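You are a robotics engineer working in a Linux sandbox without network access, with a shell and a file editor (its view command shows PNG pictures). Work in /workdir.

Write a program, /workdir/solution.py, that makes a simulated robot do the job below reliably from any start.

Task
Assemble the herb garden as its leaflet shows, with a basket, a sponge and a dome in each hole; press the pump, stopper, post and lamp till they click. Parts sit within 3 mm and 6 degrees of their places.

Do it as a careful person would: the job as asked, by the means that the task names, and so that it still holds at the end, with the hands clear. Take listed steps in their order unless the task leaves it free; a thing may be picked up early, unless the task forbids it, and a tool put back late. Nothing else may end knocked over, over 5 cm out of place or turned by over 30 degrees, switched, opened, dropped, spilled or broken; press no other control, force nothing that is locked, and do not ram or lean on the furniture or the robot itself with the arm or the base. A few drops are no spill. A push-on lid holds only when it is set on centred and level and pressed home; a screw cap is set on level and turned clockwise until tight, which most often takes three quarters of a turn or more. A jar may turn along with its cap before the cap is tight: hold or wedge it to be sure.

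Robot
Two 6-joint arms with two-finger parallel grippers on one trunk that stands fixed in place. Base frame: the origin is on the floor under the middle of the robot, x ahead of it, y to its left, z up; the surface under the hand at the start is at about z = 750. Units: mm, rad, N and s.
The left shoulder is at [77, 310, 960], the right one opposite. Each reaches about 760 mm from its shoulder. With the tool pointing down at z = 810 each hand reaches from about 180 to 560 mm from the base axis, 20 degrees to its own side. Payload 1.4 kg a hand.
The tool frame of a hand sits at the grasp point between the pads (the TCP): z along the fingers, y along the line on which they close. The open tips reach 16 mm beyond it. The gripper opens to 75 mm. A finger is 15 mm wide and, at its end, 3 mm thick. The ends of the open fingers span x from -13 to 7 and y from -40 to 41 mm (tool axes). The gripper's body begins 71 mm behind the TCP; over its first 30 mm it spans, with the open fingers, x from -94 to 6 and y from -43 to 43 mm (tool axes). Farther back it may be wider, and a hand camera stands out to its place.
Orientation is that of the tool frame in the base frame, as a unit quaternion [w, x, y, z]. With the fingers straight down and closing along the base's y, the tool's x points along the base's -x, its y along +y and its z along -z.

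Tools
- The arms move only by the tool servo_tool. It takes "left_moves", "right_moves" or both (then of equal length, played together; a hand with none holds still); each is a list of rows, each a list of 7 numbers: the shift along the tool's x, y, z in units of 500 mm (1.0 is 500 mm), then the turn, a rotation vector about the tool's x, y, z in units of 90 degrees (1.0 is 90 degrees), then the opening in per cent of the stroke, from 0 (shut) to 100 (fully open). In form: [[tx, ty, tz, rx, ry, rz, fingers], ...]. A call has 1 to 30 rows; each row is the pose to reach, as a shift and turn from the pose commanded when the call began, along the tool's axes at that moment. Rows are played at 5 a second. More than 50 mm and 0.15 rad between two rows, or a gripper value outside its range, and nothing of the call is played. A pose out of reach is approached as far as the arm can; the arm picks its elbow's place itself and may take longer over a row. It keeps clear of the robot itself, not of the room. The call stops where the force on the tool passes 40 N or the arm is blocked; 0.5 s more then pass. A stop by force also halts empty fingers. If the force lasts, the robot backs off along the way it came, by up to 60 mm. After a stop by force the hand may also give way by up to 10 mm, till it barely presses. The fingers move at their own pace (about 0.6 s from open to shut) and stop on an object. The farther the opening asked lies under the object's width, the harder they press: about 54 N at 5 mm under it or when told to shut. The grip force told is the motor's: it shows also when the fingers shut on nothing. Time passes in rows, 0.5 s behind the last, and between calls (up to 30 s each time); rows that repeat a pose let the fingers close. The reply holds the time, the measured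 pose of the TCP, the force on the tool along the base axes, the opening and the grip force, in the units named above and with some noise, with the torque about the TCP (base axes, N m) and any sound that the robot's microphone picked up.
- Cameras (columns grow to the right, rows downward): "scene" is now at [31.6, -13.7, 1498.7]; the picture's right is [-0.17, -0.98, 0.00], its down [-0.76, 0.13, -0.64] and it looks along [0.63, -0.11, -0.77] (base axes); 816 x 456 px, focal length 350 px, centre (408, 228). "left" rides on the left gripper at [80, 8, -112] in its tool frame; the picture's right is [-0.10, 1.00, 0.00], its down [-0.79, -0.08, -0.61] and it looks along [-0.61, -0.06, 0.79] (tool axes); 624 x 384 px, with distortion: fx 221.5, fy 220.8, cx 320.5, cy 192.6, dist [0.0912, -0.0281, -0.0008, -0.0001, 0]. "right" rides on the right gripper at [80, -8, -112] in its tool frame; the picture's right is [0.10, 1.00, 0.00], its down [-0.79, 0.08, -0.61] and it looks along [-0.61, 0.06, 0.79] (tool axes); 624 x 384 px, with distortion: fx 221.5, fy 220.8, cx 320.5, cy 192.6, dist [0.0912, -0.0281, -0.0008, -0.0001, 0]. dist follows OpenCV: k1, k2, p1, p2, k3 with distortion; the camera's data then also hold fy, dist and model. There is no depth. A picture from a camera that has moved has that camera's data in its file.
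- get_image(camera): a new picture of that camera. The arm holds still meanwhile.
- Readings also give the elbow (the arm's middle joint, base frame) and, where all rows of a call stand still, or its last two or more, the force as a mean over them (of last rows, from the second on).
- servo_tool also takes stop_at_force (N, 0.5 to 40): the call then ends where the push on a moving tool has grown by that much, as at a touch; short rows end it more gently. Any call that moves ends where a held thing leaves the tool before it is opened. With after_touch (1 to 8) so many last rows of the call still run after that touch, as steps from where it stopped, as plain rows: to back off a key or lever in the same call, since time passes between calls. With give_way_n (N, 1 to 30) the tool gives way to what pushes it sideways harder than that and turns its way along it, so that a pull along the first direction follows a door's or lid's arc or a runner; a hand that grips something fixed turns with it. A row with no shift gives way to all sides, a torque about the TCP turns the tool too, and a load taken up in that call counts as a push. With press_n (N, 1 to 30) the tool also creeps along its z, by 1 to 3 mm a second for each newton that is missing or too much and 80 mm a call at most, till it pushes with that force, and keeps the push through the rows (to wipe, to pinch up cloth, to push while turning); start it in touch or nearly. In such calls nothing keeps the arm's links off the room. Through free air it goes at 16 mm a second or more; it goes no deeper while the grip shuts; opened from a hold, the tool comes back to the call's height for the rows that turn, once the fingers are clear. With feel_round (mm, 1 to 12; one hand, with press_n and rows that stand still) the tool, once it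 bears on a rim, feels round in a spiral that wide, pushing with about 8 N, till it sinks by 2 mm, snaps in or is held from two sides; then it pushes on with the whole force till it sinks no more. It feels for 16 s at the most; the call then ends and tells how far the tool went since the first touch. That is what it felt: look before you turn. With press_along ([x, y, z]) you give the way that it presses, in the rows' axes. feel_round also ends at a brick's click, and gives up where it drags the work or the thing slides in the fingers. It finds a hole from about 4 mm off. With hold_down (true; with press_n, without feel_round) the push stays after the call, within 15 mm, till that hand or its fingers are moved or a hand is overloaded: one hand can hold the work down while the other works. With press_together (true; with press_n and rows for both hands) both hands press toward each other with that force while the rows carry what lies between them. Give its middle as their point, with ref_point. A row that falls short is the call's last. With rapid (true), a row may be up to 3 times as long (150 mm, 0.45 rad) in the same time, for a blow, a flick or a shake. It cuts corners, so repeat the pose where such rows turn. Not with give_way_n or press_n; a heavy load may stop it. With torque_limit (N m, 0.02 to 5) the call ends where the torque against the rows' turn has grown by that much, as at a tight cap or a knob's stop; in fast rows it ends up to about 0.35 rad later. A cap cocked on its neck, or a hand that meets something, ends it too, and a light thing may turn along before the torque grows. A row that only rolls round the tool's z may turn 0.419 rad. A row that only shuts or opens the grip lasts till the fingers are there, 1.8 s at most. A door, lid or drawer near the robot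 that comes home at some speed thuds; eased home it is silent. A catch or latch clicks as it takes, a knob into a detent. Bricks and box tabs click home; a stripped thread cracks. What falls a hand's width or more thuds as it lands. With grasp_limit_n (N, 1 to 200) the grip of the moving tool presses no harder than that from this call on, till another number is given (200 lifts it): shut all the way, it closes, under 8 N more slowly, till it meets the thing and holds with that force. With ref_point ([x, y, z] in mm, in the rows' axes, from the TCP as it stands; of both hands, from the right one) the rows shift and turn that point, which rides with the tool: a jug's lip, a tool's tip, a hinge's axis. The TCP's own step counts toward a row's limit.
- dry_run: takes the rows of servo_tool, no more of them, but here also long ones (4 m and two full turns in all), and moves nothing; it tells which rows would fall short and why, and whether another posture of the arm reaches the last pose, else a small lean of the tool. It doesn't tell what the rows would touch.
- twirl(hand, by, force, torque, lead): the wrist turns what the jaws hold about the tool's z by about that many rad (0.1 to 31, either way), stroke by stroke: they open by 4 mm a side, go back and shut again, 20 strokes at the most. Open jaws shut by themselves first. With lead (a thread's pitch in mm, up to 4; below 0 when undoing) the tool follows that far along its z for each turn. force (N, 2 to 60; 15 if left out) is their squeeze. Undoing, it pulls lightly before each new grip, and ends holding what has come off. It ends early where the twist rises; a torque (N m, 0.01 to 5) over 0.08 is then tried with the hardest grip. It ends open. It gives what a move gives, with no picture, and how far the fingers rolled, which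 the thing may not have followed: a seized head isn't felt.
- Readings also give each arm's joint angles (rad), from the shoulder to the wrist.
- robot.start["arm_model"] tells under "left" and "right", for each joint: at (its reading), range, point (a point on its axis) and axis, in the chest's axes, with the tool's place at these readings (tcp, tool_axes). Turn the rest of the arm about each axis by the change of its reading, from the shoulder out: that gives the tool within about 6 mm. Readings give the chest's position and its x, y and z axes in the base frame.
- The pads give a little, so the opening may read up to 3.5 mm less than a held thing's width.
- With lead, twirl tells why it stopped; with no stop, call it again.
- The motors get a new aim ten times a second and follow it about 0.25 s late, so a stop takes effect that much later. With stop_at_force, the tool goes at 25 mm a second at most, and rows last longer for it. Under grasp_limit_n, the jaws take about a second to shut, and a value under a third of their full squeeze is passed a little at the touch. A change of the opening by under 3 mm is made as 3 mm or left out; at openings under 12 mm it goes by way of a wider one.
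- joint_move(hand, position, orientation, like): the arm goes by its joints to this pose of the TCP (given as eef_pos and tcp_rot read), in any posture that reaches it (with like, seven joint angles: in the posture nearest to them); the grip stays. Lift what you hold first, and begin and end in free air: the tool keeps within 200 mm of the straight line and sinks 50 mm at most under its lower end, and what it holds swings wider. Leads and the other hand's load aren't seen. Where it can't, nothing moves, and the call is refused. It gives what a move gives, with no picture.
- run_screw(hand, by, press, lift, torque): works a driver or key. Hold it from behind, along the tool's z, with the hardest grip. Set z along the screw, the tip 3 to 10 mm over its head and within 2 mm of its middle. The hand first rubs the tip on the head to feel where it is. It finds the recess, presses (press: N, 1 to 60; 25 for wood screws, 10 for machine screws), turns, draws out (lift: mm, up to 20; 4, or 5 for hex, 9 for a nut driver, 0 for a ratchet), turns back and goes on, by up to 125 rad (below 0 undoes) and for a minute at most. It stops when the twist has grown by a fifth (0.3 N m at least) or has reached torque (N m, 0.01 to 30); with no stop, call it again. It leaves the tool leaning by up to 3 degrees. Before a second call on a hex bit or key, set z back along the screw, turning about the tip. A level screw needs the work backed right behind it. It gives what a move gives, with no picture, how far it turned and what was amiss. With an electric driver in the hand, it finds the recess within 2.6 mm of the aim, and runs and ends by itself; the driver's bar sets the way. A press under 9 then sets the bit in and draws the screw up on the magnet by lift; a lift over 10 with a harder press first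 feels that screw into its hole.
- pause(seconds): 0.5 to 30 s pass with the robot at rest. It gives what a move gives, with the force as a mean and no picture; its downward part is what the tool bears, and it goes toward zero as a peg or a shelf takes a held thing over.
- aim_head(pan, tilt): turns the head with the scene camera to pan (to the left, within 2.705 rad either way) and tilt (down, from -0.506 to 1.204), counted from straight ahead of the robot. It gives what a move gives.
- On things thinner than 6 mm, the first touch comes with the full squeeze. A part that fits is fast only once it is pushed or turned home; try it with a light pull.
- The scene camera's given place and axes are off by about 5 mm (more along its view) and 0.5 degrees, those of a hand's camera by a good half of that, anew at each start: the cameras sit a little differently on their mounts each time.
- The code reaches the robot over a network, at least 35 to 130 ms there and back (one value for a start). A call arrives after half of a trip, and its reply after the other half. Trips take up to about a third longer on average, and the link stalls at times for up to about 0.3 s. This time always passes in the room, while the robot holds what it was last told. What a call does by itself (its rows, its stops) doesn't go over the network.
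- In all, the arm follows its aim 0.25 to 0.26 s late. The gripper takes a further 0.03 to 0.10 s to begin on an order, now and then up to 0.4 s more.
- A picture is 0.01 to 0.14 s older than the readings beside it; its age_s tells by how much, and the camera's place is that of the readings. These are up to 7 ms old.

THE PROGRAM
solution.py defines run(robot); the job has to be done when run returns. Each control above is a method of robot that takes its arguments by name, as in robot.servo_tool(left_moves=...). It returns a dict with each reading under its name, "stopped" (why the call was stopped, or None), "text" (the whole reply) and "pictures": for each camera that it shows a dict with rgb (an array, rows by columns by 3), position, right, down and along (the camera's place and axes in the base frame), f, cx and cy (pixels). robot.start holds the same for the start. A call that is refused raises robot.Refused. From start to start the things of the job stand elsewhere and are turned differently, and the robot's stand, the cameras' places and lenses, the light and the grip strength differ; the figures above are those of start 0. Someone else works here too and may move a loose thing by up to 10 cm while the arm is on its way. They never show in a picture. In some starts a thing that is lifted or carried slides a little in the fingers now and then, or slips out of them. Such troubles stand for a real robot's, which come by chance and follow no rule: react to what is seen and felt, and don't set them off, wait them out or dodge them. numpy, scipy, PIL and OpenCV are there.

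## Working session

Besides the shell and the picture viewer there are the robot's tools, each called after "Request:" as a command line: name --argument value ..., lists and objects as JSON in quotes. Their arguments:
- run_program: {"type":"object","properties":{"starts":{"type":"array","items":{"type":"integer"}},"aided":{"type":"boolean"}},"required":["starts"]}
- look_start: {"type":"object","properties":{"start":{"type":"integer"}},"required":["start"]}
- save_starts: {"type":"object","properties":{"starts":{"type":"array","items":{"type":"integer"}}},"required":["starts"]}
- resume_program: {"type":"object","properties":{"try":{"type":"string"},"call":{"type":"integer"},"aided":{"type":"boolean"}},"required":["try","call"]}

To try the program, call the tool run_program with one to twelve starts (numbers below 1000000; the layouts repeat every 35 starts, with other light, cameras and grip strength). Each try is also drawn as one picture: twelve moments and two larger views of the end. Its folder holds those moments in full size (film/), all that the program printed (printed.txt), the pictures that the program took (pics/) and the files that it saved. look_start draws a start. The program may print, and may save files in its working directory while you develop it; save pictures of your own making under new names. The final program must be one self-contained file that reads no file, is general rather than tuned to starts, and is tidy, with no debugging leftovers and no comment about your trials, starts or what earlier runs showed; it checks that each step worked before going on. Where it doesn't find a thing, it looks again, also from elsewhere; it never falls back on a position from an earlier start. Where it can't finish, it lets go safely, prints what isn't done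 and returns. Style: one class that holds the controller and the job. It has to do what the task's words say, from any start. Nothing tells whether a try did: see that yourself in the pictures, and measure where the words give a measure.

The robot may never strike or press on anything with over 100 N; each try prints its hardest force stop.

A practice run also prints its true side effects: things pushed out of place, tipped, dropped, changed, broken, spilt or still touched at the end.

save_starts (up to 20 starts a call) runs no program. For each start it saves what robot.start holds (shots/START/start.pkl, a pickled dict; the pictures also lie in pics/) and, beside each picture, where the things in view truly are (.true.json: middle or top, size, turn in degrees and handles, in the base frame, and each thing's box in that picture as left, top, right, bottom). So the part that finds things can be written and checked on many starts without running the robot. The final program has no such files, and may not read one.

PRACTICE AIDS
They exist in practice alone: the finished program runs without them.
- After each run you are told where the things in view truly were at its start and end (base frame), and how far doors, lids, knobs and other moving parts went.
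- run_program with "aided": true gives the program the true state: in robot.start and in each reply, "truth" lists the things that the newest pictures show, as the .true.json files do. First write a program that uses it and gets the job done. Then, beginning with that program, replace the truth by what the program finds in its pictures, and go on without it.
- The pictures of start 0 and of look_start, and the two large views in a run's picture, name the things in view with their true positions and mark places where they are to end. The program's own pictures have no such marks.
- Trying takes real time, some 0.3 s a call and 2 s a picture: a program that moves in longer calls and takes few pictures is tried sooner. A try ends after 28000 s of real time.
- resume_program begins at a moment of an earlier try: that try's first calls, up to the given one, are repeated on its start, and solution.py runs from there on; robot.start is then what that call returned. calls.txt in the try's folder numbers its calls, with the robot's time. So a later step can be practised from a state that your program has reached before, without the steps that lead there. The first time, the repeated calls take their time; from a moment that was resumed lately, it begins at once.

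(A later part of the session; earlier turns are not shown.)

```bash
cd /workdir; cat src/e_*.py
```

```text
# -------------------------------------------------------------------------------- the job

# Spreads of a part's pose: shifts in mm and turns in rad, in its own frame.
STANDING = np.array([.35, .35, .001, 1e-5, 1e-5, .004])  # from one picture to the next
UNSURE = np.array([8, 8, .01, 1e-4, 1e-4, .12])
SEATED = np.array([.05, .05, .05, 1e-4, 1e-4, 1e-4])
FREE = np.array([4, 4, 4, .1, .1, .1])
GRIPPED = np.array([1.5, .4, 1, .008, .02, .01])  # at the pinch, in the tool's axes
SLIPPED = np.array([4, .3, 5, .01, .15, .01])
HEAD_ERROR = np.array([5, 5, 7, .009, .009, .009])
GROPING = [(0, 0), (0, 0), *circle(2, 0)[::9, :2], *circle(3.5, 0)[3::6, :2]]
DARK = ('basket', 'sponge', 'pump')
WORKSPACE = (420, -150), (250, 520)  # middle and extent
PLAY = np.array([3, 3, 3, .003, .004, .004, .006, .006, .006])  # of an arm's foot and joints


class HerbGarden:
    """Controls both arms and assembles the herb garden.

    One filter holds the errors of the three cameras and the poses of all things. Each of them
    has a slot in doubt, their common covariance.
    """

    def __init__(self, robot):
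        self.robot, self.reading, self.doubt = robot, robot.start, np.zeros((0, 0))
        self.head = Record(name='scene', held=None, gains=[], state=np.zeros(6), slot=self.new_slot(covariance(HEAD_ERROR)))
        self.arms = self.left, self.right = self.new_arm('left', -1), self.new_arm('right', 1)
        self.kit = [Record(kind=name, shape=getattr(kind, 'racked', kind.shape), T=None, holder=None, match=None, last_seen=None,
                           mistaken=[], drift=covariance(STANDING), slot=self.new_slot(covariance(UNSURE)))
                    for name, kind in KINDS.items() for _ in range(kind.count)]
        self.tank = next(thing for thing in self.kit if thing.kind == 'tank')
        self.last_arm, self.clicks = self.right, 0

    def new_slot(self, doubt):
        self.doubt = block_diag(self.doubt, doubt)
        return slice(len(self.doubt) - len(doubt), len(self.doubt))

    def forget(self, thing, doubt):
        """Marks a thing's pose as known only within this covariance."""
        self.doubt[thing.slot], self.doubt[:, thing.slot] = 0, 0
        self.doubt[thing.slot, thing.slot] = doubt

    def new_arm(self, name, sign):
        """An arm's state is what its readings miss: joint offsets, a shift of its foot, and joint play."""
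        arm = Record(name=name, sign=sign, state=np.zeros(15), mount=MOUNTS[name], mount_looks=0, gains=[], held=None,
                     mount_weight=np.diag([1 / 3] * 3 + [1 / .004] * 3) ** 2, grip=75.0, hold=0, plan=None)
        arm.command = self.read_pose(arm)
        arm.last_seen = backward(sign, arm.command)
        tip = jacobian(sign, backward(sign, pose((400, -200 * sign, 830)) @ tool(0, 0)))[:3] / 7
        offsets = np.eye(6) / .05 ** 2 + tip.T @ tip
        arm.slot = self.new_slot(block_diag(np.linalg.inv(offsets), np.diag(PLAY ** 2)))
        return arm

    # ---------------------------------------------------------------- where everything is

    def read_pose(self, arm):
        w, x, y, z = self.reading[arm.name + '_tcp_rot']
        return pose(self.reading[arm.name + '_eef_pos'], Rotation.from_quat([x, y, z, w]).as_matrix())

    def opening(self, arm):
        return self.reading[arm.name + '_opening']

    @staticmethod
    def fading(arm, q):
        """The share of the joint play last seen that still holds at these joint angles."""
        return np.exp(-(np.linalg.norm(q - arm.last_seen) / .9) ** 2)

    def true_pose(self, arm, q, state=None):
        state = arm.state if state is None else state
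        play = self.fading(arm, q) * state[6:]
        return pose(play[:3]) @ forward(arm.sign, q + state[:6] + play[3:])

    def joints_for(self, arm, T):
        """The joint readings at which the tool truly stands at T."""
        play = self.fading(arm, backward(arm.sign, T) - arm.state[:6]) * arm.state[6:]
        return backward(arm.sign, pose(-play[:3]) @ T) - arm.state[:6] - play[3:]

    def joints(self, arm):
        return backward(arm.sign, self.read_pose(arm))

    def hand(self, arm):
        return self.true_pose(arm, self.joints(arm))

    def where(self, thing):
        """A thing's pose is kept relative to its holder: a hand, the tank or nothing."""
        if thing.holder is None:
            return thing.T
        return (self.hand(thing.holder) if self.is_held(thing) else self.where(thing.holder)) @ thing.T

    def is_held(self, thing):
        return among(thing.holder, self.arms)

    def other(self, arm):
        return self.left if arm is self.right else self.right

    @property
    def things(self):
        """The things of the kit whose places are known."""
        return [thing for thing in self.kit if thing.T is not None and (thing.holder is not self.tank or self.tank.T is not None)]

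    def missing(self, kind):
        return [thing for thing in self.kit if thing.kind == kind and thing.T is None]

    def loosen(self, thing, T):
        """Notes that a thing is on its own at about this pose, or at an unknown one."""
        if self.is_held(thing):
            thing.holder.held = None
        thing.last_seen, thing.T, thing.holder = self.where(thing), T, None
        if T is not None:
            self.forget(thing, covariance(UNSURE if lean(T) < 2 else FREE, level(T)))
            thing.drift = covariance(STANDING, level(T))

    def all(self, kind):
        return [thing for thing in self.things if thing.kind == kind]

    def floor(self, places):
        """Height of the table or tray under each place."""
        height = np.full(np.shape(places)[:-1], TABLE)
        for tray in self.all('tray'):
            local = (np.asarray(places)[..., :2] - tray.T[:2, 3]) @ tray.T[:2, :2]
            height = np.where((np.abs(local) < (140, 160)).all(-1), TABLE + TRAY_FLOOR, height)
        return height

    # ----------------------------------------------------------------------------- seeing

    def eye_pose(self, view, state):
        if view.eye is self.head:
            return view.told @ from_twist(state)
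        return self.true_pose(view.eye, view.q, state) @ view.eye.mount

    def in_view(self, view, thing):
        """A thing's pose in the camera's frame."""
        if thing.holder is view.eye:
            return inv(view.eye.mount) @ thing.T
        return inv(view.T) @ self.where(thing)

    def covers(self, view):
        """All that may hide something in this view, as (thing or None, shape, pose in the camera's frame)."""
        found = [(thing, thing.shape, self.in_view(view, thing)) for thing in self.things if thing.shape.hulls]
        for arm in self.arms:
            T, body = (inv(arm.mount), PALM) if arm is view.eye else (inv(view.T) @ self.hand(arm), HAND)
            found += [(None, body, T), *[(None, FINGERS[side], T @ shift(y=side * self.opening(arm) / 2)) for side in FINGERS]]
        return found

    @staticmethod
    def trace(view, thing, T, covers):
        """Outline of a thing at T, less what the covers hide."""
        def apart(shape, place):
            ranges = np.linalg.norm([T[:3, 3], place[:3, 3]], axis=1)
            halves = np.arcsin(np.minimum(np.array([thing.shape.radius, shape.radius]) / ranges, 1))
            return np.arccos(np.clip(T[:3, 3] @ place[:3, 3] / ranges.prod(), -1, 1)) > halves.sum()
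        near = [(shape, place) for other, shape, place in covers
                if other is None or other is not thing and not apart(shape, place)]
        return outline(view, thing.shape, T, near)

    def snap(self, eye):
        """Takes a picture and places its camera by what is known so far."""
        picture = self.robot.get_image(camera=eye.name)['pictures'][eye.name]
        gains = balance(picture) if len(eye.gains) < 3 else None
        if gains is not None:
            eye.gains.append(gains)
        view = read_picture(picture, np.mean(eye.gains, 0) if eye.gains else 1)
        view.eye = eye
        for arm in self.arms:
            if arm.held is not None and arm is not eye:
                self.age(arm, self.joints(arm))
        if eye is not self.head:
            view.q, view.opening = backward(eye.sign, view.told @ inv(MOUNTS[eye.name])), self.opening(eye)
            self.age(eye, view.q)
            if eye.held is None and view.opening > 50 and eye.mount_looks < 6:
                self.match_fingers(view)
        view.T = self.eye_pose(view, eye.state)
        return view

    def age(self, arm, q):
        """Lets what is known of an arm's play fade, now that it has moved on to these joint angles."""
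        kept = np.r_[np.ones(6), np.full(9, self.fading(arm, q))]
        stirred = min(.15, .01 + 10 * np.linalg.norm(q - arm.last_seen))
        arm.state, arm.last_seen = arm.state * kept, q
        self.doubt[arm.slot] *= kept[:, None]
        self.doubt[:, arm.slot] *= kept
        self.doubt[arm.slot, arm.slot] += np.diag(np.r_[np.full(6, 1e-7), PLAY ** 2 * (1 + stirred - kept[6:] ** 2)])

    def match_fingers(self, view):
        """Finds where the camera really sits on the hand from the open fingers in its picture."""
        arm, mount = view.eye, view.eye.mount
        for reach in (12, 9, 6, 4, 3, 2) if arm.mount_looks < 2 else (3, 2):
            rows = []
            for side, finger in FINGERS.items():
                T = inv(mount) @ shift(y=side * view.opening / 2)
                line = outline(view, finger, T)
                rows.append(np.c_[slopes(view, line, T)[1], np.transpose(find_edges(view, line, reach))][line.pixels[:, 1] < 250])
            slope, offset, weight = np.split(np.vstack(rows), (6, 7), 1)
            step, total = robust_step(slope, offset[:, 0], weight[:, 0], reach, arm.mount_weight, to_twist(inv(arm.mount) @ mount))
            mount = mount @ from_twist(step)
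        arm.mount, arm.mount_weight, arm.mount_looks = mount, total / (3 if arm.mount_looks < 2 else 1), arm.mount_looks + 1

    def sweep(self, view, things, doubt, pivot, count):
        """The twist about a pivot in the camera's frame, within the doubt, that best lays these things on the picture."""
        covers = self.covers(view)
        placed = [(thing, self.in_view(view, thing)) for thing in things]
        lines = [(self.trace(view, thing, T, covers), T) for thing, T in placed]
        points = np.vstack([np.zeros((0, 3))] + [apply(inv(pivot) @ T, line.points) for line, T in lines])
        if len(points) < 20:
            return np.zeros(6)
        some = np.linspace(0, len(points) - 1, min(250, len(points))).astype(int)
        line = Record(normals=np.vstack([line.normals for line, _ in lines])[some],
                      material=np.concatenate([line.material for line, _ in lines])[some])
        root, random, best = np.linalg.cholesky(doubt), np.random.default_rng(0), np.zeros((1, 6))
        for count, width, gap in ((count, 1.3, 3), (600, .4, 2.5), (400, .15, 2)):
            tries = np.vstack([best, best[np.arange(count) % len(best)] + width * random.normal(size=(count, 6))])
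            moves = tries @ root.T
            moved = points[some] @ Rotation.from_rotvec(-moves[:, 3:]).as_matrix() + moves[:, None, :3]
            scores = agreement(view, line, project(view, apply(pivot, moved)), gap) * (1 - .004 * (tries ** 2).sum(1))
            best = tries[np.argsort(-scores)[:10]]
        return root @ best[0]

    def measure(self, view, thing, covers, reach):
        """Slopes, offsets and weights of a thing's edges; sets its match from 0 to 1, or None if it is unseen."""
        T = self.in_view(view, thing)
        line, thing.match = self.trace(view, thing, T, covers), None
        if len(line.points) < 10:
            return None
        offset, weight = find_edges(view, line, reach)
        thing.match = np.mean(weight * np.exp(-(offset / (.75 * reach)) ** 2))
        return Record(thing=thing, line=line, slopes=slopes(view, line, T), offset=offset, weight=weight * EDGE_WEIGHT)

    def match_one(self, view, thing, doubt, reaches=(4, 3, 2, 2)):
        """Moves one thing alone until its outline lies on the picture's edges."""
        before = thing.T
        for reach in reaches:
            edges = self.measure(view, thing, self.covers(view), reach)
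            if edges is not None:
                step, _ = robust_step(edges.slopes[0], edges.offset, edges.weight, reach, np.linalg.inv(doubt),
                                      to_twist(inv(before) @ thing.T))
                thing.T = thing.T @ from_twist(step)

    def sweep_eye(self, view, things):
        """The change of the camera's state, within its doubt, that best lays these things on the picture."""
        eye = view.eye
        slope, doubt = derivative(lambda state: self.eye_pose(view, state), eye.state), self.doubt[eye.slot, eye.slot]
        spread = slope @ doubt @ slope.T
        twist = self.sweep(view, things, spread, np.eye(4), 8000 if np.trace(spread[3:, 3:]) > .001 else 1500)
        return doubt @ slope.T @ np.linalg.solve(spread, to_twist(inv(from_twist(twist))))

    def filter_rows(self, view, edges, eye_moves):
        """How a thing's edges move with each entry of the filter, their offsets and their weights."""
        thing, holder, (own, camera) = edges.thing, edges.thing.holder, edges.slopes
        slope = np.zeros((len(own), len(self.doubt)))
        slope[:, thing.slot] = own
        if holder is not view.eye:
            slope[:, view.eye.slot] = camera @ eye_moves
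            if holder is self.tank:
                slope[:, holder.slot] = own @ derivative(lambda twist: from_twist(twist) @ thing.T, np.zeros(6))
            elif holder is not None:
                q = self.joints(holder)
                slope[:, holder.slot] = own @ derivative(lambda state: self.true_pose(holder, q, state) @ thing.T, holder.state)
        return slope, edges.offset, edges.weight * (thing.match > .25)

    def match(self, view, things):
        """Moves the camera and the things until their outlines lie on the picture's edges. Tells whether they do."""
        eye, eyes, known = view.eye, [self.head, *self.arms], self.things
        poses, states, prior = [thing.T for thing in known], [other.state for other in eyes], np.linalg.inv(self.doubt)
        fixed, drift = [thing for thing in things if not self.is_held(thing)], np.zeros(len(prior))

        def move():
            for thing, T in zip(known, poses):
                thing.T = T @ from_twist(drift[thing.slot])
            for other, state in zip(eyes, states):
                other.state = state + drift[other.slot]
            view.T = self.eye_pose(view, eye.state)
        drift[eye.slot] = self.sweep_eye(view, fixed)
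        for reach in (7, 5, 4, 3, 3, 2, 2):
            move()
            covers, eye_moves = self.covers(view), derivative(lambda state: self.eye_pose(view, state), eye.state)
            seen = [edges for thing in things for edges in [self.measure(view, thing, covers, reach)] if edges]
            if seen:
                rows = [self.filter_rows(view, edges, eye_moves) for edges in seen]
                step, total = robust_step(*map(np.concatenate, zip(*rows)), reach, prior, drift)
                drift += step
        fitting = sum(len(edges.offset) for edges in seen if edges.thing.match > .4 and among(edges.thing, fixed))
        placed = fitting >= 60 if fixed else bool(seen)
        if placed:
            self.doubt = np.linalg.inv(total)
        drift *= placed
        move()
        return placed

    def refit(self, view, thing, spread, frame):
        """Tries poses round a thing's supposed one, spread in a frame on it. Tells whether one fits clearly better."""
        before, score = thing.T, self.likeness(view, thing)
        twist = self.sweep(view, [thing], covariance(spread), self.in_view(view, thing) @ frame, 2500)
        thing.T = before @ frame @ from_twist(twist) @ inv(frame)
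        self.match_one(view, thing, covariance(spread, frame))
        if self.likeness(view, thing) > max(score + .08, .4):
            return True
        thing.T = before
        return False

    def look(self, eye):
        """Takes a picture and corrects all that is known by it."""
        view, load = self.snap(eye), eye.held
        for thing in self.things:
            self.doubt[thing.slot, thing.slot] += thing.drift
        if load is not None and self.refit(view, load, SLIPPED, inv(load.T) @ PINCH):
            self.forget(load, covariance(GRIPPED, inv(load.T) @ PINCH))
        view.placed = self.match(view, self.things)
        if load is not None and not view.placed:
            self.match(view, [load])
        return view

    # ---------------------------------------------------------------------------- finding

    @staticmethod
    def core(thing):
        radius, height = KINDS[thing.kind].core
        return np.vstack([circle(radius, height)[::3], circle(radius / 2, height)[::6]])

    def search(self, view, thing, centre, extent):
        """Likely standing poses of a thing within the extent round a place, as (score, pose)."""
        kind, back = KINDS[thing.kind], inv(view.T)
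        big = kind.core[0] > 30
        pitch = np.linalg.norm(view.T[:3, 3] - [*centre[:2], TABLE]) / view.focal[0] * (3 if big else 1.3)
        axes = [np.arange(c - e, c + e, pitch) for c, e in zip(centre, np.broadcast_to(extent, 2))]
        places = np.stack(np.meshgrid(*axes), -1).reshape(-1, 2)
        places = np.c_[places, np.full(len(places), TABLE) if thing.kind in ('tray', 'tank') else self.floor(places)]
        colour = filling(view, kind.material, project(view, apply(back, places[:, None] + self.core(thing))))
        likely = colour > max(.15, .45 * colour.max())
        places, colour, found = places[likely], colour[likely], []
        tiles = places[:, :2] // (200 if big else 80)
        for tile in np.unique(tiles, axis=0):
            here = np.flatnonzero((tiles == tile).all(1))
            for yaw in range(0, kind.repeat or 1, 3 if big or thing.kind == 'lamp' else 10):
                line = outline(view, thing.shape, back @ pose(places[here].mean(0)) @ spin(yaw))
                if len(line.points) < 12:
                    continue
                some = np.linspace(0, len(line.points) - 1, min(70, len(line.points))).astype(int)
                pixels = project(view, apply(back, places[here, None] + apply(spin(yaw), line.points[some])))
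                line = Record(normals=line.normals[some], material=line.material[some])
                scores = colour[here] * agreement(view, line, pixels, 2.5 if big else 1.5)
                found += [(scores[i], pose(places[here[i]]) @ spin(yaw)) for i in np.argsort(-scores)[:3 if big else 40]]
        return found

    def likeness(self, view, thing):
        """How well a thing's edges and colour fit the picture where it is thought to be, from 0 to 1."""
        covers = self.covers(view)
        edges = self.measure(view, thing, covers, 2)
        if edges is None:
            return 0
        core = apply(self.in_view(view, thing), self.core(thing))
        for other, shape, place in covers:
            if other is not thing:
                core = core[~hidden(apply(inv(place), core), inv(place)[:3, 3], shape.hulls, 0)]
        pixels = project(view, core)
        pixels = pixels[in_picture(view, pixels)]
        colour = filling(view, KINDS[thing.kind].material, pixels) if len(pixels) > 3 else .6
        return (thing.match * agreement(view, edges.line, edges.line.pixels[None], 1.5)[0] * colour) ** (1 / 3)

    def is_taken(self, thing, T):
        """Whether the thing would stand within another one at T."""
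        if thing.kind == 'tray':
            return any(distance(T, other.T) < 270 for other in self.all('tray') if other is not thing)
        radius, height = KINDS[thing.kind].core
        points = apply(T, np.vstack([circle(radius, z)[::6] for z in (height / 2, height)] + [[0, 0, height / 2]]))
        return any(clearance(apply(inv(self.where(other)), points), other.shape.hulls) < 0 for other in self.things
                   if other is not thing and distance(T, self.where(other)) < 200)

    def find(self, view, thing, candidates):
        """Puts a missing thing at the best of the candidate poses, if one fits. Tells whether one did."""
        tried, best = [], (.45, None)
        for _, T in sorted(candidates, key=first, reverse=True):
            if any(distance(T, other) < 15 and abs(wrap(heading(T) - heading(other))) < 25 for other in tried):
                continue
            if not self.is_taken(thing, T) and all(distance(T, other) > 15 for other in thing.mistaken):
                tried.append(T)
                thing.T = T
                self.match_one(view, thing, covariance(UNSURE, level(T)))
                best = max(best, (self.likeness(view, thing), thing.T), key=first)
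            if len(tried) == 5:
                break
        thing.match, thing.T = best
        if thing.T is not None:
            self.loosen(thing, thing.T)
        return thing.T is not None

    def discover(self, view, kinds, areas=None):
        """Looks in a view for the missing things of these kinds; in the areas (middle, extent), else where they belong."""
        for kind in kinds:
            usual = [WORKSPACE] if kind in ('tray', 'tank') else [(tray.T[:2, 3], 145) for tray in self.all('tray')]
            missing = self.missing(kind)
            candidates = missing and [entry for area in areas or usual for entry in self.search(view, missing[0], *area)]
            for thing in missing:
                if not self.find(view, thing, candidates):
                    break
```

```bash
cd /workdir; cat src/f_*.py
```

```text
    # ----------------------------------------------------------------------------- moving

    def send(self, arm, joints, grip=None, **options):
        """Plays a list of joint aims, a row each. A stop or a lost load raises an error."""
        arm.grip = arm.grip if grip is None else grip
        for start in range(0, len(joints), 30):
            poses = [forward(arm.sign, q) for q in joints[start:start + 30]]
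            rows = [[*(to_twist(inv(arm.command) @ T) / ROW_UNITS).tolist(), arm.grip / .75] for T in poses]
            self.reading = self.robot.servo_tool(**{arm.name + '_moves': rows}, **options)
            heard, stopped = self.reading.get('heard', ''), self.reading['stopped']
            self.clicks += heard.count('snap') - heard.count('pop')
            arm.command = self.read_pose(arm) if stopped else poses[-1]
            if arm.held is not None and self.opening(arm) < arm.hold - 7:
                kind = arm.held.kind
                self.loosen(arm.held, None)
                raise RuntimeError(f'the {kind} slipped out of the fingers')
            if stopped:
                raise RuntimeError(stopped)

    def aim(self, arm):
        return backward(arm.sign, arm.command)

    def rows_through(self, arm, corners, pace=35):
        """Joint aims from the present one through the corners, eased in and out, about pace mm apart."""
        corners = np.array([self.aim(arm), *corners])
        fine = np.vstack([np.linspace(a, b, 8, endpoint=False) for a, b in zip(corners, corners[1:])] + [corners[-1:]])
        poses = [forward(arm.sign, q) for q in fine]
        steps = [to_twist(inv(A) @ B) for A, B in zip(poses, poses[1:])]
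        length = np.cumsum([0] + [max(np.linalg.norm(s[:3]), 330 * np.linalg.norm(s[3:]), 1e-6) for s in steps])
        speeds = np.ones(int(length[-1] / pace) + 3)
        speeds[[0, -1]], speeds[-2] = .4, .75
        marks = np.cumsum(speeds) / speeds.sum() * length[-1]
        return list(np.transpose([np.interp(marks, length, column) for column in fine.T]))

    def line_to(self, arm, goal):
        """Moves the tool straight to a pose and shakes it to rest there."""
        start = self.true_pose(arm, self.aim(arm))
        way = to_twist(inv(start) @ goal)
        corners = [self.joints_for(arm, start @ from_twist(way * share)) for share in (.25, .5, .75, 1)]
        self.send_shaking(arm, self.rows_through(arm, corners, 12))

    def send_shaking(self, arm, rows, **options):
        """Plays the rows and ends with a fading tremor that frees the joints from their friction."""
        tremor = [rows[-1] + (-1) ** k * size * TREMOR for k, size in enumerate(np.linspace(1.8, .3, 8))]
        self.send(arm, rows + tremor + rows[-1:], **options)
        arm.command = arm.command @ from_twist(.7 * to_twist(inv(arm.command) @ self.read_pose(arm)))

    def glide(self, arm, goal, exact=False):
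        """Moves the tool straight to a pose without a tremor, each joint's aim leading by its friction."""
        start = self.hand(arm)
        way = to_twist(inv(start) @ goal)
        count = int(max(np.linalg.norm(way[:3]), 200 * np.linalg.norm(way[3:])) / 10) + 2
        rows = [self.joints_for(arm, start @ from_twist(way * share))
                for share in np.sin(np.arange(1, count + 1) / count * np.pi / 2)]
        sense = np.clip((rows[-1] - self.joints(arm)) / .004, -1, 1)
        self.send(arm, [q + .85 * FRICTION * sense for q in rows])
        if exact and abs(self.miss(arm, goal)[2]) > 1.2:
            short = rows[-1] - self.joints(arm)
            self.send(arm, [self.aim(arm) + short * (short * sense > 0)] * 2)

    def rise(self, arm, height=40):
        self.glide(arm, shift(z=height) @ self.hand(arm))

    def miss(self, arm, goal, point=PINCH):
        """How far a frame that rides on the tool is from where it would be at the goal, in the base's axes."""
        here, there = self.hand(arm) @ point, goal @ point
        return np.r_[here[:3, 3] - there[:3, 3], to_twist(here @ inv(there))[3:]]

    def settle(self, arm, goal, play, point=PINCH):
        """Brings the hand to rest at the goal, within the play if it can."""
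        for _ in range(5):
            miss = self.miss(arm, goal, point)
            if np.hypot(*miss[:2]) < play and abs(miss[2]) < 3 and np.linalg.norm(miss[3:]) < .015:
                break
            self.line_to(arm, goal)

    def relax(self, arm):
        """Takes the strain off an arm by aiming at where it is."""
        self.send(arm, self.rows_through(arm, [self.joints(arm)], 15))

    def squeeze(self, arm, opening, force=200):
        self.send(arm, [self.aim(arm)] * 2, grip=opening, grasp_limit_n=force)

    def room(self, arm, T, opening, load=None, ignore=()):
        """Least gap between the hand at T, with a load given as (thing, pose in the tool's frame), and all else."""
        fingers = [(FINGER_POINTS + (0, opening / 2, 0)) * (1, side, 1) for side in (-1, 1)]
        carried = [] if load is None else [apply(load[1], load[0].shape.edges[::4, :3])]
        points = apply(T, np.vstack([BODY_POINTS, *fingers, *carried]))
        gaps = [(points[:, 2] - self.floor(points)).min(), clearance(points, [ROBOT_PLATE]),
                (self.back_edge() + .2 * (points[:, 2] - TABLE) - points[:, 0]).min(),
                clearance(apply(inv(self.hand(self.other(arm))), points), HAND.hulls) - 15]
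        for thing in self.things:
            if thing.shape.hulls and thing is not arm.held and not among(thing, ignore):
                local = apply(inv(self.where(thing)), points)
                local = local[np.linalg.norm(local, axis=1) < thing.shape.radius + 40]
                if len(local):
                    gaps.append(clearance(local, thing.shape.hulls))
        return min(gaps)

    def back_edge(self):
        """The leaflet and other things stand behind the trays; the hands keep in front of them."""
        return max([tray.T[0, 3] + 185 for tray in self.all('tray')], default=np.inf)

    def raised(self, arm, T, height):
        """Joints for a pose lifted to the height, and drawn in toward the shoulder as far as that takes."""
        inward = unit((shoulder(arm.sign) - T[:3, 3]) * (1, 1, 0))
        for pull in range(0, 300, 15):
            q = self.joints_for(arm, pose(pull * inward + (0, 0, max(0, height - T[2, 3]))) @ T)
            if leeway(q) > .05:
                return q
        return self.joints_for(arm, T)

    def travel(self, arm, goal, shake=False, **options):
        """Takes the hand to a pose by the lowest way that keeps it and its load clear of everything."""
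        start, load = self.hand(arm), arm.held and (arm.held, arm.held.T)
        opening = self.opening(arm) if load else max(self.opening(arm), options.get('grip', 0))
        wanted, best = min(18, *[self.room(arm, T, opening, load) - 2 for T in (start, goal)]), (-np.inf, None)
        for height in (0, 860, 890, 920, 950, 990, 1030):
            corners = [self.raised(arm, T, height) for T in (start, goal) if T[2, 3] < height] + [self.joints_for(arm, goal)]
            gap = min(self.room(arm, self.true_pose(arm, q), opening, load) for q in self.rows_through(arm, corners, 20)[1:])
            best = max(best, (gap, corners), key=first)
            if gap >= wanted:
                break
        (self.send_shaking if shake else self.send)(arm, self.rows_through(arm, best[1], 28 if load else 38), **options)

    def park(self, arm):
        goal = pose((150, -560 * arm.sign, 1010)) @ tool(-60 * arm.sign, 0)
        if distance(self.hand(arm), goal) > 60:
            self.travel(arm, goal)

    def use(self, arm):
        """Clears the other arm out of the way of this one."""
        self.park(self.other(arm))
        self.last_arm = arm
```

```bash
cd /workdir; cat src/g_*.py
```

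```text
    # ---------------------------------------------------------------------------- planning

    @staticmethod
    def grasp(thing, side, tilt):
        """The tool's pose in a part's frame when it faces the part from this side."""
        grip, angle = GRIPS[thing.kind], np.radians(tilt)
        return shift(0, grip.y, grip.tip + 6 * np.cos(angle) + 7 * abs(np.sin(angle))) @ tool(side, tilt) @ inv(PINCH)

    @staticmethod
    def alike(thing):
        """The turns about its axis that leave a part looking the same."""
        return [spin(angle) for angle in range(0, 360, KINDS[thing.kind].repeat or 15)]

    def strain(self, arm, T, lift):
        """How awkward a tool pose and the one above it are for the arm; infinite if out of reach."""
        low, high = [self.joints_for(arm, shift(z=z) @ T) for z in (0, lift)]
        free = min(leeway(low), leeway(high))
        return np.inf if free < .08 else 30 * max(0, .35 - free) + abs(low[5]) + 2 * abs(low[4] - np.pi / 2)

    def crowding(self, arm, T, opening, lift, ignore=()):
        """How near the open hand comes to things on its way down to T; infinite if it would touch one."""
        gap = min(self.room(arm, shift(z=z) @ T, opening, ignore=ignore) for z in (0, lift / 2, lift))
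        return np.inf if gap < 1 else max(0, 7 - gap)

    def best_turn(self, arm, thing, T, grasp, opening, lift):
        """Of the turns that leave the part at T looking the same, the handiest one, as (cost, turn)."""
        best = (np.inf, None)
        for cost, turned in sorted([(self.strain(arm, T @ turned @ grasp, lift), turned) for turned in self.alike(thing)],
                                   key=first):
            if cost < best[0]:
                best = min(best, (cost + self.crowding(arm, T @ turned @ grasp, opening, lift, [thing]), turned), key=first)
        return best

    def plan(self, thing, target):
        """The handiest arm, grasp and turn for taking a part to the target pose, or None."""
        grip, best = GRIPS[thing.kind], (np.inf, None)
        target = shift(z=grip.drop) @ target
        for tilt, arm, (side, width) in itertools.product(range(0, 50, 6), self.arms, grip.widths.items()):
            cost, grasp = tilt / 8 + 1.5 * (arm is not self.last_arm), self.grasp(thing, side, tilt)
            if cost < best[0]:
                taking, before = self.best_turn(arm, thing, self.where(thing), grasp, width + 16, 45)
                if cost + taking < best[0]:
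                    putting, after = self.best_turn(arm, thing, target, grasp, width + 12, grip.depth + 30)
                    if cost + taking + putting < best[0]:
                        best = cost + taking + putting, Record(arm=arm, grasp=before @ grasp, width=width, turn=after @ inv(before))
        return best[1]

    def choose(self, kind, base, seats):
        """The next loose part, its seat and the plan for it: the side of the last arm first, far seats before near ones."""
        side = self.last_arm.sign
        loose = sorted([thing for thing in self.all(kind) if thing.holder is None], key=lambda thing: side * thing.T[1, 3])
        for thing, seat in itertools.product(loose, sorted(seats, key=lambda seat: (self.where(base) @ seat)[:2, 3] @ (-1, side))):
            plan = self.plan(thing, self.where(base) @ seat)
            if plan is not None:
                plan.base, plan.seat = base, seat
                return thing, plan
        raise RuntimeError(f'no {kind} can be taken to its seat')

    def viewpoint(self, arm, place, sight, yaw):
        """The handiest tool pose from about this direction that has the place at a point of sight, as (cost, pose)."""
        best = (np.inf, None)
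        for tilt, off in itertools.product((12, 22, 34, 46), (0, -20, 20, -40, 40)):
            T = pose(place) @ tool(yaw + off, tilt) @ inv(sight)
            cost = tilt / 10 + abs(off) / 10 + self.strain(arm, T, 0)
            if cost < best[0] and self.room(arm, T, 75) > 25:
                best = cost, T
        return best

    # ---------------------------------------------------------------------------- looking

    def peer(self, place):
        """Looks at a place with the free hand that gets there best. Gives the view, or None."""
        options = [(*self.viewpoint(arm, place, AHEAD, np.degrees(np.arctan2(*(place - shoulder(arm.sign))[1::-1]))), arm)
                   for arm in self.arms if arm.held is None]
        _, T, arm = min(options, key=first)
        if T is None:
            return None
        self.use(arm)
        self.travel(arm, T, grip=75)
        return self.look(arm)

    def overview(self):
        for arm in self.arms:
            self.park(arm)
        return self.look(self.head)

    def seek(self, kind):
        """Looks for the missing things of a kind, with the head and then with the hands from place to place."""
        if kind not in DARK:
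            self.discover(self.overview(), [kind], [WORKSPACE])
        last = [thing.last_seen[:2, 3] for thing in self.missing(kind) if thing.last_seen is not None]
        places = last + [tray.T[:2, 3] for tray in self.all('tray')][::-1]
        around = itertools.product((260, 400, 540), range(-600, 400, 190))
        for place in places + sorted(map(np.array, around), key=lambda other: np.linalg.norm(other - (places or [0])[0])):
            view = self.peer(np.r_[place, TABLE + 50]) if self.missing(kind) else None
            if view is not None:
                self.discover(view, [kind], [(place, 170)])
        if self.missing(kind):
            raise RuntimeError(f'a {kind} is nowhere to be seen')

    def confirm(self, view, thing):
        """Makes sure that a loose thing is where it is thought to be. If it is not, looks round for it and raises an error."""
        self.note('confirm %s %.2f' % (thing.kind, self.likeness(view, thing)))
        if self.likeness(view, thing) > .4:
            return
        before = thing.T
        self.loosen(thing, None)
        self.discover(view, [thing.kind], [(before[:2, 3], 130)])
        if thing.T is None:
            thing.mistaken.append(before)
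        if thing.T is None or distance(thing.T, before) > 12 or np.linalg.norm(to_twist(inv(before) @ thing.T)[3:]) > .2:
            raise RuntimeError(f'the {thing.kind} is not where it was')

    def watch(self, arm, place):
        """Brings the other hand to look at a place from the side. Gives the cameras that see the place."""
        other = self.other(arm)
        T = self.viewpoint(other, place, BETWEEN_FINGERS, 80 * other.sign)[1]
        if T is None:
            return [arm, self.head]
        self.travel(other, T, grip=75)
        return [arm, other, self.head]

    # ---------------------------------------------------------------------------- handling

    def take(self, thing, plan):
        """Grips a thing where it stands."""
        arm, above = plan.arm, shift(z=40)
        self.use(arm)
        self.travel(arm, above @ thing.T @ plan.grasp, shake=True, grip=min(75, plan.width + 20))
        for _ in range(3):
            self.confirm(self.look(arm), thing)
            goal = thing.T @ plan.grasp
            if np.linalg.norm(self.miss(arm, above @ goal)[:2]) < 5:
                break
            self.settle(arm, above @ goal, 2)
        self.glide(arm, goal, exact=True)
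        self.note('down', arm, goal)
        self.squeeze(arm, 0, GRIPS[thing.kind].force)
        if abs(self.opening(arm) - plan.width + 1.5) > 5:
            raise RuntimeError(f'the fingers missed the {thing.kind}')
        slid = to_twist(inv(self.hand(arm) @ PINCH) @ goal @ PINCH) * (1, 0, 1, 0, 1, 0)
        thing.T, thing.holder = PINCH @ from_twist(slid) @ inv(PINCH) @ inv(plan.grasp), arm
        arm.held, arm.hold, arm.plan = thing, self.opening(arm), plan
        thing.shape, pinch = KINDS[thing.kind].shape, inv(thing.T) @ PINCH
        self.forget(thing, covariance(GRIPPED, pinch))
        thing.drift = covariance(GRIPPED / 4, pinch)

    def let_go(self, arm, height=40):
        self.relax(arm)
        self.loosen(arm.held, self.where(arm.held))
        self.squeeze(arm, min(75, arm.hold + 15))
        self.rise(arm, height)

    def insert(self, arm):
        """Takes the held part to its seat and lowers it into it. Where it meets a rim, it tries again a little aside."""
        thing, plan, grip = arm.held, arm.plan, GRIPS[arm.held.kind]
        hover, eyes = grip.depth + 9, [arm]

        def goal(x, y, z):
            return shift(x, y, z) @ self.where(plan.base) @ plan.seat @ plan.turn @ inv(thing.T)
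        self.travel(arm, goal(0, 0, hover + 15), shake=True)
        if thing.kind in WATCHED:
            eyes = self.watch(arm, apply(self.where(plan.base) @ plan.seat, (0, 0, grip.depth)))
        for eye in eyes:
            self.look(eye)
        for x, y in GROPING:
            for _ in range(3):
                self.settle(arm, goal(x, y, hover), grip.play, thing.T)
                for eye in eyes:
                    self.look(eye)
                self.note('hover', arm, goal(x, y, hover), thing.T)
                if np.hypot(*self.miss(arm, goal(x, y, hover), thing.T)[:2]) < 1.5 * grip.play:
                    break
            for z in (grip.depth - 9, 0) if thing.kind in WATCHED else (grip.drop,):
                self.glide(arm, goal(x, y, z))
                self.note('in %d' % z, arm, goal(x, y, z), thing.T)
                if self.miss(arm, goal(x, y, z), thing.T)[2] > 5.5:
                    break
            else:
                return
            self.glide(arm, goal(x, y, hover))
        raise RuntimeError(f'the {thing.kind} does not go into its seat')

    def leave_seated(self, arm):
        """Lets go of the inserted part and makes sure that it sits in its seat."""
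        thing, plan = arm.held, arm.plan
        self.let_go(arm, max(40, CLICKING.get(thing.kind, (0,))[0] - GRIPS[thing.kind].tip + 14))
        seated = inv(self.tank.T) @ self.where(plan.base) @ plan.seat
        thing.T, thing.holder, thing.drift = seated, self.tank, covariance(SEATED)
        self.forget(thing, covariance([.7, .7, .05, 1e-4, 1e-4, .005]))
        if thing.kind == 'deck':
            self.tank.shape = COVERED_TANK
        view = self.look(arm)
        self.note('seated %s %.2f' % (thing.kind, self.likeness(view, thing)))
        if self.refit(view, thing, FREE, np.eye(4)):
            self.note('ASTRAY %s %.2f' % (to_twist(inv(seated) @ thing.T), self.likeness(view, thing)))
            thing.T = seated

    def press(self, arm, thing):
        """Presses a seated part with the fingertips, harder and harder until it clicks."""
        top, opening = CLICKING[thing.kind]
        goal = pose(apply(self.where(thing), (0, 0, top)), self.hand(arm)[:3, :3]) @ inv(FINGERTIPS)
        self.squeeze(arm, opening)
        self.settle(arm, shift(z=10) @ goal, 1.5, FINGERTIPS)
        self.glide(arm, goal)
        q, down, clicks = self.joints_for(arm, goal), np.array([0, 0, -1]), self.clicks
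        bend = jacobian(arm.sign, q).T @ np.r_[down, np.cross(goal[:3, :3] @ FINGERTIPS[:3, 3], down)] / STIFFNESS
        for force in (4, 10, 15, 19, 23, 27, 31, 35):
            self.send(arm, self.rows_through(arm, [q + force * bend], 12))
            self.note('press %d' % force, arm, goal, FINGERTIPS)
            if self.clicks > clicks or self.miss(arm, goal, FINGERTIPS)[2] < -10:
                break
        self.send(arm, self.rows_through(arm, [q], 10))
        self.glide(arm, shift(z=30) @ goal)

    # ---------------------------------------------------------------------------- the tank

    def tank_way(self):
        """Poses by which the tank slides to the near end of the lane between the trays, its peg away."""
        right, left = sorted([tray.T[:2, 3] for tray in self.all('tray')], key=lambda place: place[1])
        near, lane = max(left[0] - 105, 270), (left[1] + right[1]) / 2
        now = np.r_[self.tank.T[:2, 3], wrap(heading(self.tank.T) + 90)]
        stops = [now, (near, lane + 22, 0)]
        if abs(now[2]) > 20:
            stops[1:1] = [(max(near, 340), lane, now[2]), (max(near, 340), lane, 0)]
        way = [point for a, b in zip(stops, stops[1:])
               for point in np.linspace(a, b, int(np.linalg.norm(np.subtract(a, b) * (1, 1, 2)) / 15) + 2)[1:]]
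        return [shift(x, y, TABLE) @ spin(yaw - 90) for x, y, yaw in way]

    def plan_slide(self, way):
        """The grasp of the tank's peg that follows the way farthest."""
        best = (0, None)
        for tilt, arm, (side, width) in itertools.product(range(0, 50, 8), self.arms, GRIPS['tank'].widths.items()):
            grasp = self.grasp(self.tank, side, tilt)
            cost = self.strain(arm, self.tank.T @ grasp, 40)
            if cost < np.inf and self.crowding(arm, self.tank.T @ grasp, 35, 40) < np.inf:
                reached = list(itertools.takewhile(lambda T: self.strain(arm, T @ grasp, 40) < np.inf
                                                   and self.room(arm, T @ grasp, 35, ignore=[self.tank]) > 12, way))
                gain = len(reached) - (cost + tilt / 8) / 20
                best = max(best, (gain, Record(arm=arm, grasp=grasp, width=width, way=reached)), key=first)
        return best[1]

    def slide_tank(self):
        """Slides the tank by its peg to where both hands reach all of it."""
        tank = self.tank
        for _ in range(5):
            way = self.tank_way()
            if distance(tank.T, way[-1]) < 22 and abs(wrap(heading(tank.T) + 90)) < 7:
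                return
            plan = self.plan_slide(way)
            if plan is None:
                raise RuntimeError('the tank cannot be reached')
            self.note('slide %s %d/%d' % (plan.arm.name, len(plan.way), len(way)))
            self.take(tank, plan)
            arm, goal = plan.arm, plan.way[-1] @ inv(tank.T)
            self.send(arm, self.rows_through(arm, [self.joints_for(arm, T @ inv(tank.T)) for T in plan.way], 12))
            for _ in range(2):
                self.send(arm, self.rows_through(arm, [self.aim(arm) + .8 * (self.joints_for(arm, goal) - self.joints(arm))], 8))
                self.note('slid', arm, goal, tank.T)
            self.let_go(arm)
            self.loosen(tank, shift(*tank.T[:2, 3], TABLE) @ spin(heading(tank.T)))
            self.confirm(self.look(arm), tank)

    # ----------------------------------------------------------------------------- the job

    def survey(self):
        """Finds the kit: the light things with the head, the small dark ones with a hand."""
        for arm in self.arms:
            self.park(arm)
        scene = self.snap(self.head)
        self.discover(scene, [kind for kind in KINDS if kind not in DARK])
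        self.match(scene, self.things)
        for kind in ('tray', 'tank'):
            if self.missing(kind):
                self.seek(kind)
        for arm in (self.right, self.left):
            self.use(arm)
            self.travel(arm, shift(330, self.tank.T[1, 3] - 130 * arm.sign, 940) @ tool(15 * arm.sign, 15), shake=True)
            self.look(arm)
        for tray in self.all('tray'):
            if any(distance(tray.T, dome.T) < 200 for dome in self.all('dome')):
                self.discover(self.peer(tray.T[:3, 3] + (75, 0, 60)), ['basket', 'sponge'], [(tray.T[:2, 3], 145)])
        self.discover(scene, ['pump'])

    def fit(self, kind, base, seats):
        """Brings one part to one of the free seats and takes that seat off the list."""
        for name in ('tank', kind):
            if self.missing(name):
                self.seek(name)
        arm = self.last_arm
        if arm.held is None:
            if kind != 'lamp':
                self.slide_tank()
            thing, plan = self.choose(kind, self.all(base)[0], seats)
            self.take(thing, plan)
            arm = plan.arm
            self.rise(arm)
            self.look(arm)
        thing = arm.held
        self.insert(arm)
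        self.leave_seated(arm)
        if kind in CLICKING and self.clicks <= list(CLICKING).index(kind):
            self.press(arm, thing)
        seats[:] = [seat for seat in seats if seat is not arm.plan.seat]

    def recover(self):
        """Brings the working hand clear of the things after a setback."""
        arm = self.last_arm
        if arm.held is self.tank:
            self.let_go(arm)
        else:
            self.relax(arm)
            if arm.held is None:
                self.squeeze(arm, min(75, self.opening(arm) + 15))
            self.rise(arm)

    def assemble(self):
        self.survey()
        for kind, base, seats in STEPS:
            seats, setbacks = list(seats), 0
            while seats:
                try:
                    self.fit(kind, base, seats)
                except RuntimeError as error:
                    self.note('SETBACK %s' % error)
                    setbacks += 1
                    if setbacks > 3:
                        return
                    self.recover()
```

```bash
cd /workdir; cat dev/x_dev.py dev/x_1.py dev/build.py dev/ed.py dev/v.py
```

```text
import pickle,time,os,traceback,re,copy
np.set_printoptions(suppress=True,linewidth=170,precision=1)
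class Rec:
    def __init__(s,r): s.r=r; s.start=r.start; s.log=[]; s.looks=[]; s.Refused=r.Refused; s.truth=r.start.get('truth')
    def __getattr__(s,n):
        def f(**k):
            o=getattr(s.r,n)(**k); c=dict(o)
            if o.get('truth'): s.truth=o['truth']
            c['pictures']={a:{**p,'rgb':cv2.imencode('.png',p['rgb'])[1]} for a,p in (o.get('pictures') or {}).items()}
            s.log.append((n,k,c)); return o
        return f
def overlay(g,v,sc=2):
    im=cv2.resize(np.clip(v.rgb,0,255).astype(np.uint8)[:,:,::-1],None,fx=sc,fy=sc,interpolation=cv2.INTER_CUBIC); im=(255*(im/255.)**.8).astype(np.uint8); cov=g.covers(v)
    for t in g.things:
        l=g.trace(v,t,g.in_view(v,t),cov)
        for u in l.pixels: cv2.circle(im,tuple(np.round(((u+.5)*sc-.5)*8).astype(int)),6,(0,0,255),-1,cv2.LINE_AA,3)
        if len(l.pixels): cv2.putText(im,'%s%.2f'%(t.kind[:2],t.match or 0),tuple((l.pixels.mean(0)*sc).astype(int)),0,.4,(0,255,255),1)
    return im
LOG=open('dev.txt','w')
def say(*a): print(*a,file=LOG,flush=True)
def tw(x): return '[%5.1f %5.1f %5.1f | %4.1f %4.1f %4.1f]'%(*x[:3],*np.degrees(x[3:]))
class Dev(HerbGarden):
    def n(s): return len(s.robot.log)+getattr(s,'base',0)
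    def note(s,what,arm=None,goal=None,point=PINCH):
        if arm is None: return say('%3d %s'%(s.n(),what))
        r=s.reading; snd=[r.get('heard','')]
        say('%3d %-10s'%(s.n(),what),arm.name[0],tw(s.miss(arm,goal,point)),'F',np.array(r[arm.name+'_force']),'op %.1f'%s.opening(arm),r['stopped'] or '',*snd)
    def send(s,arm,joints,grip=None,**o):
        try: super().send(arm,joints,grip,**o)
        finally:
            if s.reading.get('heard'): say('%3d HEARD'%s.n(),repr(s.reading['heard']))
            if s.reading['stopped']: say('%3d STOP'%s.n(),s.reading['stopped'])
            if 'reach' in s.reading['text']: say('%3d REACH'%s.n(),s.reading['text'][-250:].replace('\n',' '))
    def refit(s,v,t,sp,fr):
        b=t.T; l=s.likeness(v,t); ok=super().refit(v,t,sp,fr)
        if ok: say('%3d REFIT'%s.n(),t.kind,'%.2f -> %.2f'%(l,s.likeness(v,t)),tw(to_twist(inv(b@fr)@t.T@fr)))
        return ok
    def find(s,v,t,c):
        ok=super().find(v,t,c); say('%3d  find'%s.n(),t.kind,('%.2f %s %.0f/%.0f'%(t.match,t.T[:3,3],heading(t.T),lean(t.T))) if ok else 'none'); return ok
    def discover(s,v,kinds,areas=None):
        t=time.time(); super().discover(v,kinds,areas); cv2.imwrite('v%03d.jpg'%(s.n()+1000),overlay(s,v),[1,85]); say('    discover %.1fs'%(time.time()-t))
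    def match(s,v,things):
        held=v.eye.held or s.last_arm.held; b=held and s.where(held); h0=v.T; bt=held and held.T; ok=super().match(v,things)
        cv2.imwrite('v%03d.jpg'%s.n(),overlay(s,v),[1,85])
        s.robot.looks.append(Record(n=len(s.robot.log),eye=v.eye.name,T=v.T,ok=ok,mount=getattr(v.eye,'mount',None),opening=getattr(v,'opening',0),q=getattr(v,'q',None),gains=np.mean(v.eye.gains,0),
            things=[Record(i=i,kind=t.kind,ep=getattr(t,'ep',0),T=s.in_view(v,t),match=t.match,held=t.holder is v.eye,seated=t.holder is s.tank and t.holder is not None,plain=t.shape is KINDS[t.kind].shape) for i,t in enumerate(s.kit) if among(t,s.things)]))
        d=np.r_[v.T[:3,3]-h0[:3,3],to_twist(v.T@inv(h0))[3:]]
        say('%3d  look'%s.n(),v.eye.name[0],'' if ok else 'FAILED',tw(d),('held %s %.2f w%s'%(tw(to_twist(inv(PINCH)@held.T@inv(bt)@PINCH)),held.match or 0,(s.where(held)-b)[:3,3])) if held else '',
            ' '.join('%s%02d'%(t.kind[:2],100*t.match) for t in s.things if t.match is not None and (t.match<.45 or t.kind=='tank' or t.holder is not None)))
        return ok
    def forget(s,t,d): t.ep=getattr(t,'ep',0)+1; super().forget(t,d)
    def plan(s,thing,target):
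        t=time.time(); p=super().plan(thing,target)
        if p: 
            A=s.where(thing)@p.grasp; B=target@p.turn@p.grasp
            say('%3d PLAN'%s.n(),thing.kind,p.arm.name,'at',s.where(thing)[:3,3],'to',target[:3,3],'yaw %.0f -> %.0f tilt %.0f %.0f'%(wrap(heading(A)+180),wrap(heading(B)+180),180-lean(A),180-lean(B)),'%.1fs'%(time.time()-t))
        else: say('NO PLAN',thing.kind)
        return p
    def fit(s,kind,base,seats):
        s.todo=(kind,len(seats)); s.free=seats; s.save(kind); super().fit(kind,base,seats)
    def save(s,name):
        r=s.robot; s.robot=None; d=dict(s.__dict__); d.pop('survey',0); s.robot=r; d['base']=s.n(); pickle.dump(d,open('state_%d_%s.pkl'%(s.n(),name),'wb'))
    def load(s,f):
        r=s.robot; s.__dict__.update(pickle.load(open(f,'rb'))); s.robot=r; s.reading={**s.reading,**r.start}
        for t in s.kit:
            k=KINDS[t.kind]; near=[x for x in (k.shape,getattr(k,'racked',None),COVERED_TANK if t.kind=='tank' else None) if x is not None]
            t.shape=min(near,key=lambda x:abs(len(x.edges)-len(t.shape.edges))+100*abs(len(x.hulls)-len(t.shape.hulls)))
        i=[k for k,_,_ in STEPS].index(s.todo[0]); STEPS[:]=[(STEPS[i][0],STEPS[i][1],s.free)]+STEPS[i+1:]; s.survey=lambda:None
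    def __getstate__(s): return s.__dict__
def run(robot):
    r=Rec(robot); g=Dev(r)
    try: job(g)
    except Exception: traceback.print_exc(file=LOG); traceback.print_exc()
    LOG.flush(); pickle.dump((robot.start,r.log),open('log.pkl','wb')); pickle.dump(r.looks,open('looks.pkl','wb'))
def job(g):
    g.assemble()
    g.overview()
import glob,sys
s=''.join(open(f).read() for f in sorted(glob.glob('/workdir/src/[a-y]_*.py')))
if len(sys.argv)>1: s+='\n'+''.join(open('/workdir/dev/'+f).read() for f in sys.argv[1:])
else: s+=open('/workdir/src/z_run.py').read()
compile(s,'solution.py','exec'); open('/workdir/solution.py','w').write(s); print(s.count('\n'),'lines')
def sub(f,a,b,n=1):
    f='/workdir/src/'+{'a':'a_geometry','b':'b_shapes','c':'c_camera','d':'d_kit','e':'e_see','f':'f_move','g':'g_hands','h':'h_job'}.get(f,f)+'.py'
    s=open(f).read(); assert s.count(a)>=1,(f,a); open(f,'w').write(s.replace(a,b,n))
def between(f,a,b,new):
    f='/workdir/src/'+{'a':'a_geometry','b':'b_shapes','c':'c_camera','d':'d_kit','e':'e_see','f':'f_move','g':'g_hands','h':'h_job'}.get(f,f)+'.py'
    s=open(f).read(); i=s.index(a); j=s.index(b,i) if b else len(s); open(f,'w').write(s[:i]+new+s[j:])
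import sys,cv2,zoom,glob
run=glob.glob('/workdir/runs/'+sys.argv[1]+'*')[0]; ims=[]; sc=.75
for a in sys.argv[2:]:
    if a[0]=='x': sc=float(a[1:]); continue
    n,_,box=a.partition(':'); im=cv2.imread('%s/v%03d.jpg'%(run,int(n)))
    if box: x0,y0,x1,y1=map(int,box.split(',')); im=im[y0:y1,x0:x1]
    im=cv2.resize(im,None,fx=sc,fy=sc,interpolation=cv2.INTER_AREA if sc<1 else cv2.INTER_CUBIC); cv2.putText(im,n,(5,20),0,.7,(0,255,0),2); ims.append(im)
zoom.pack(ims,1900)
```

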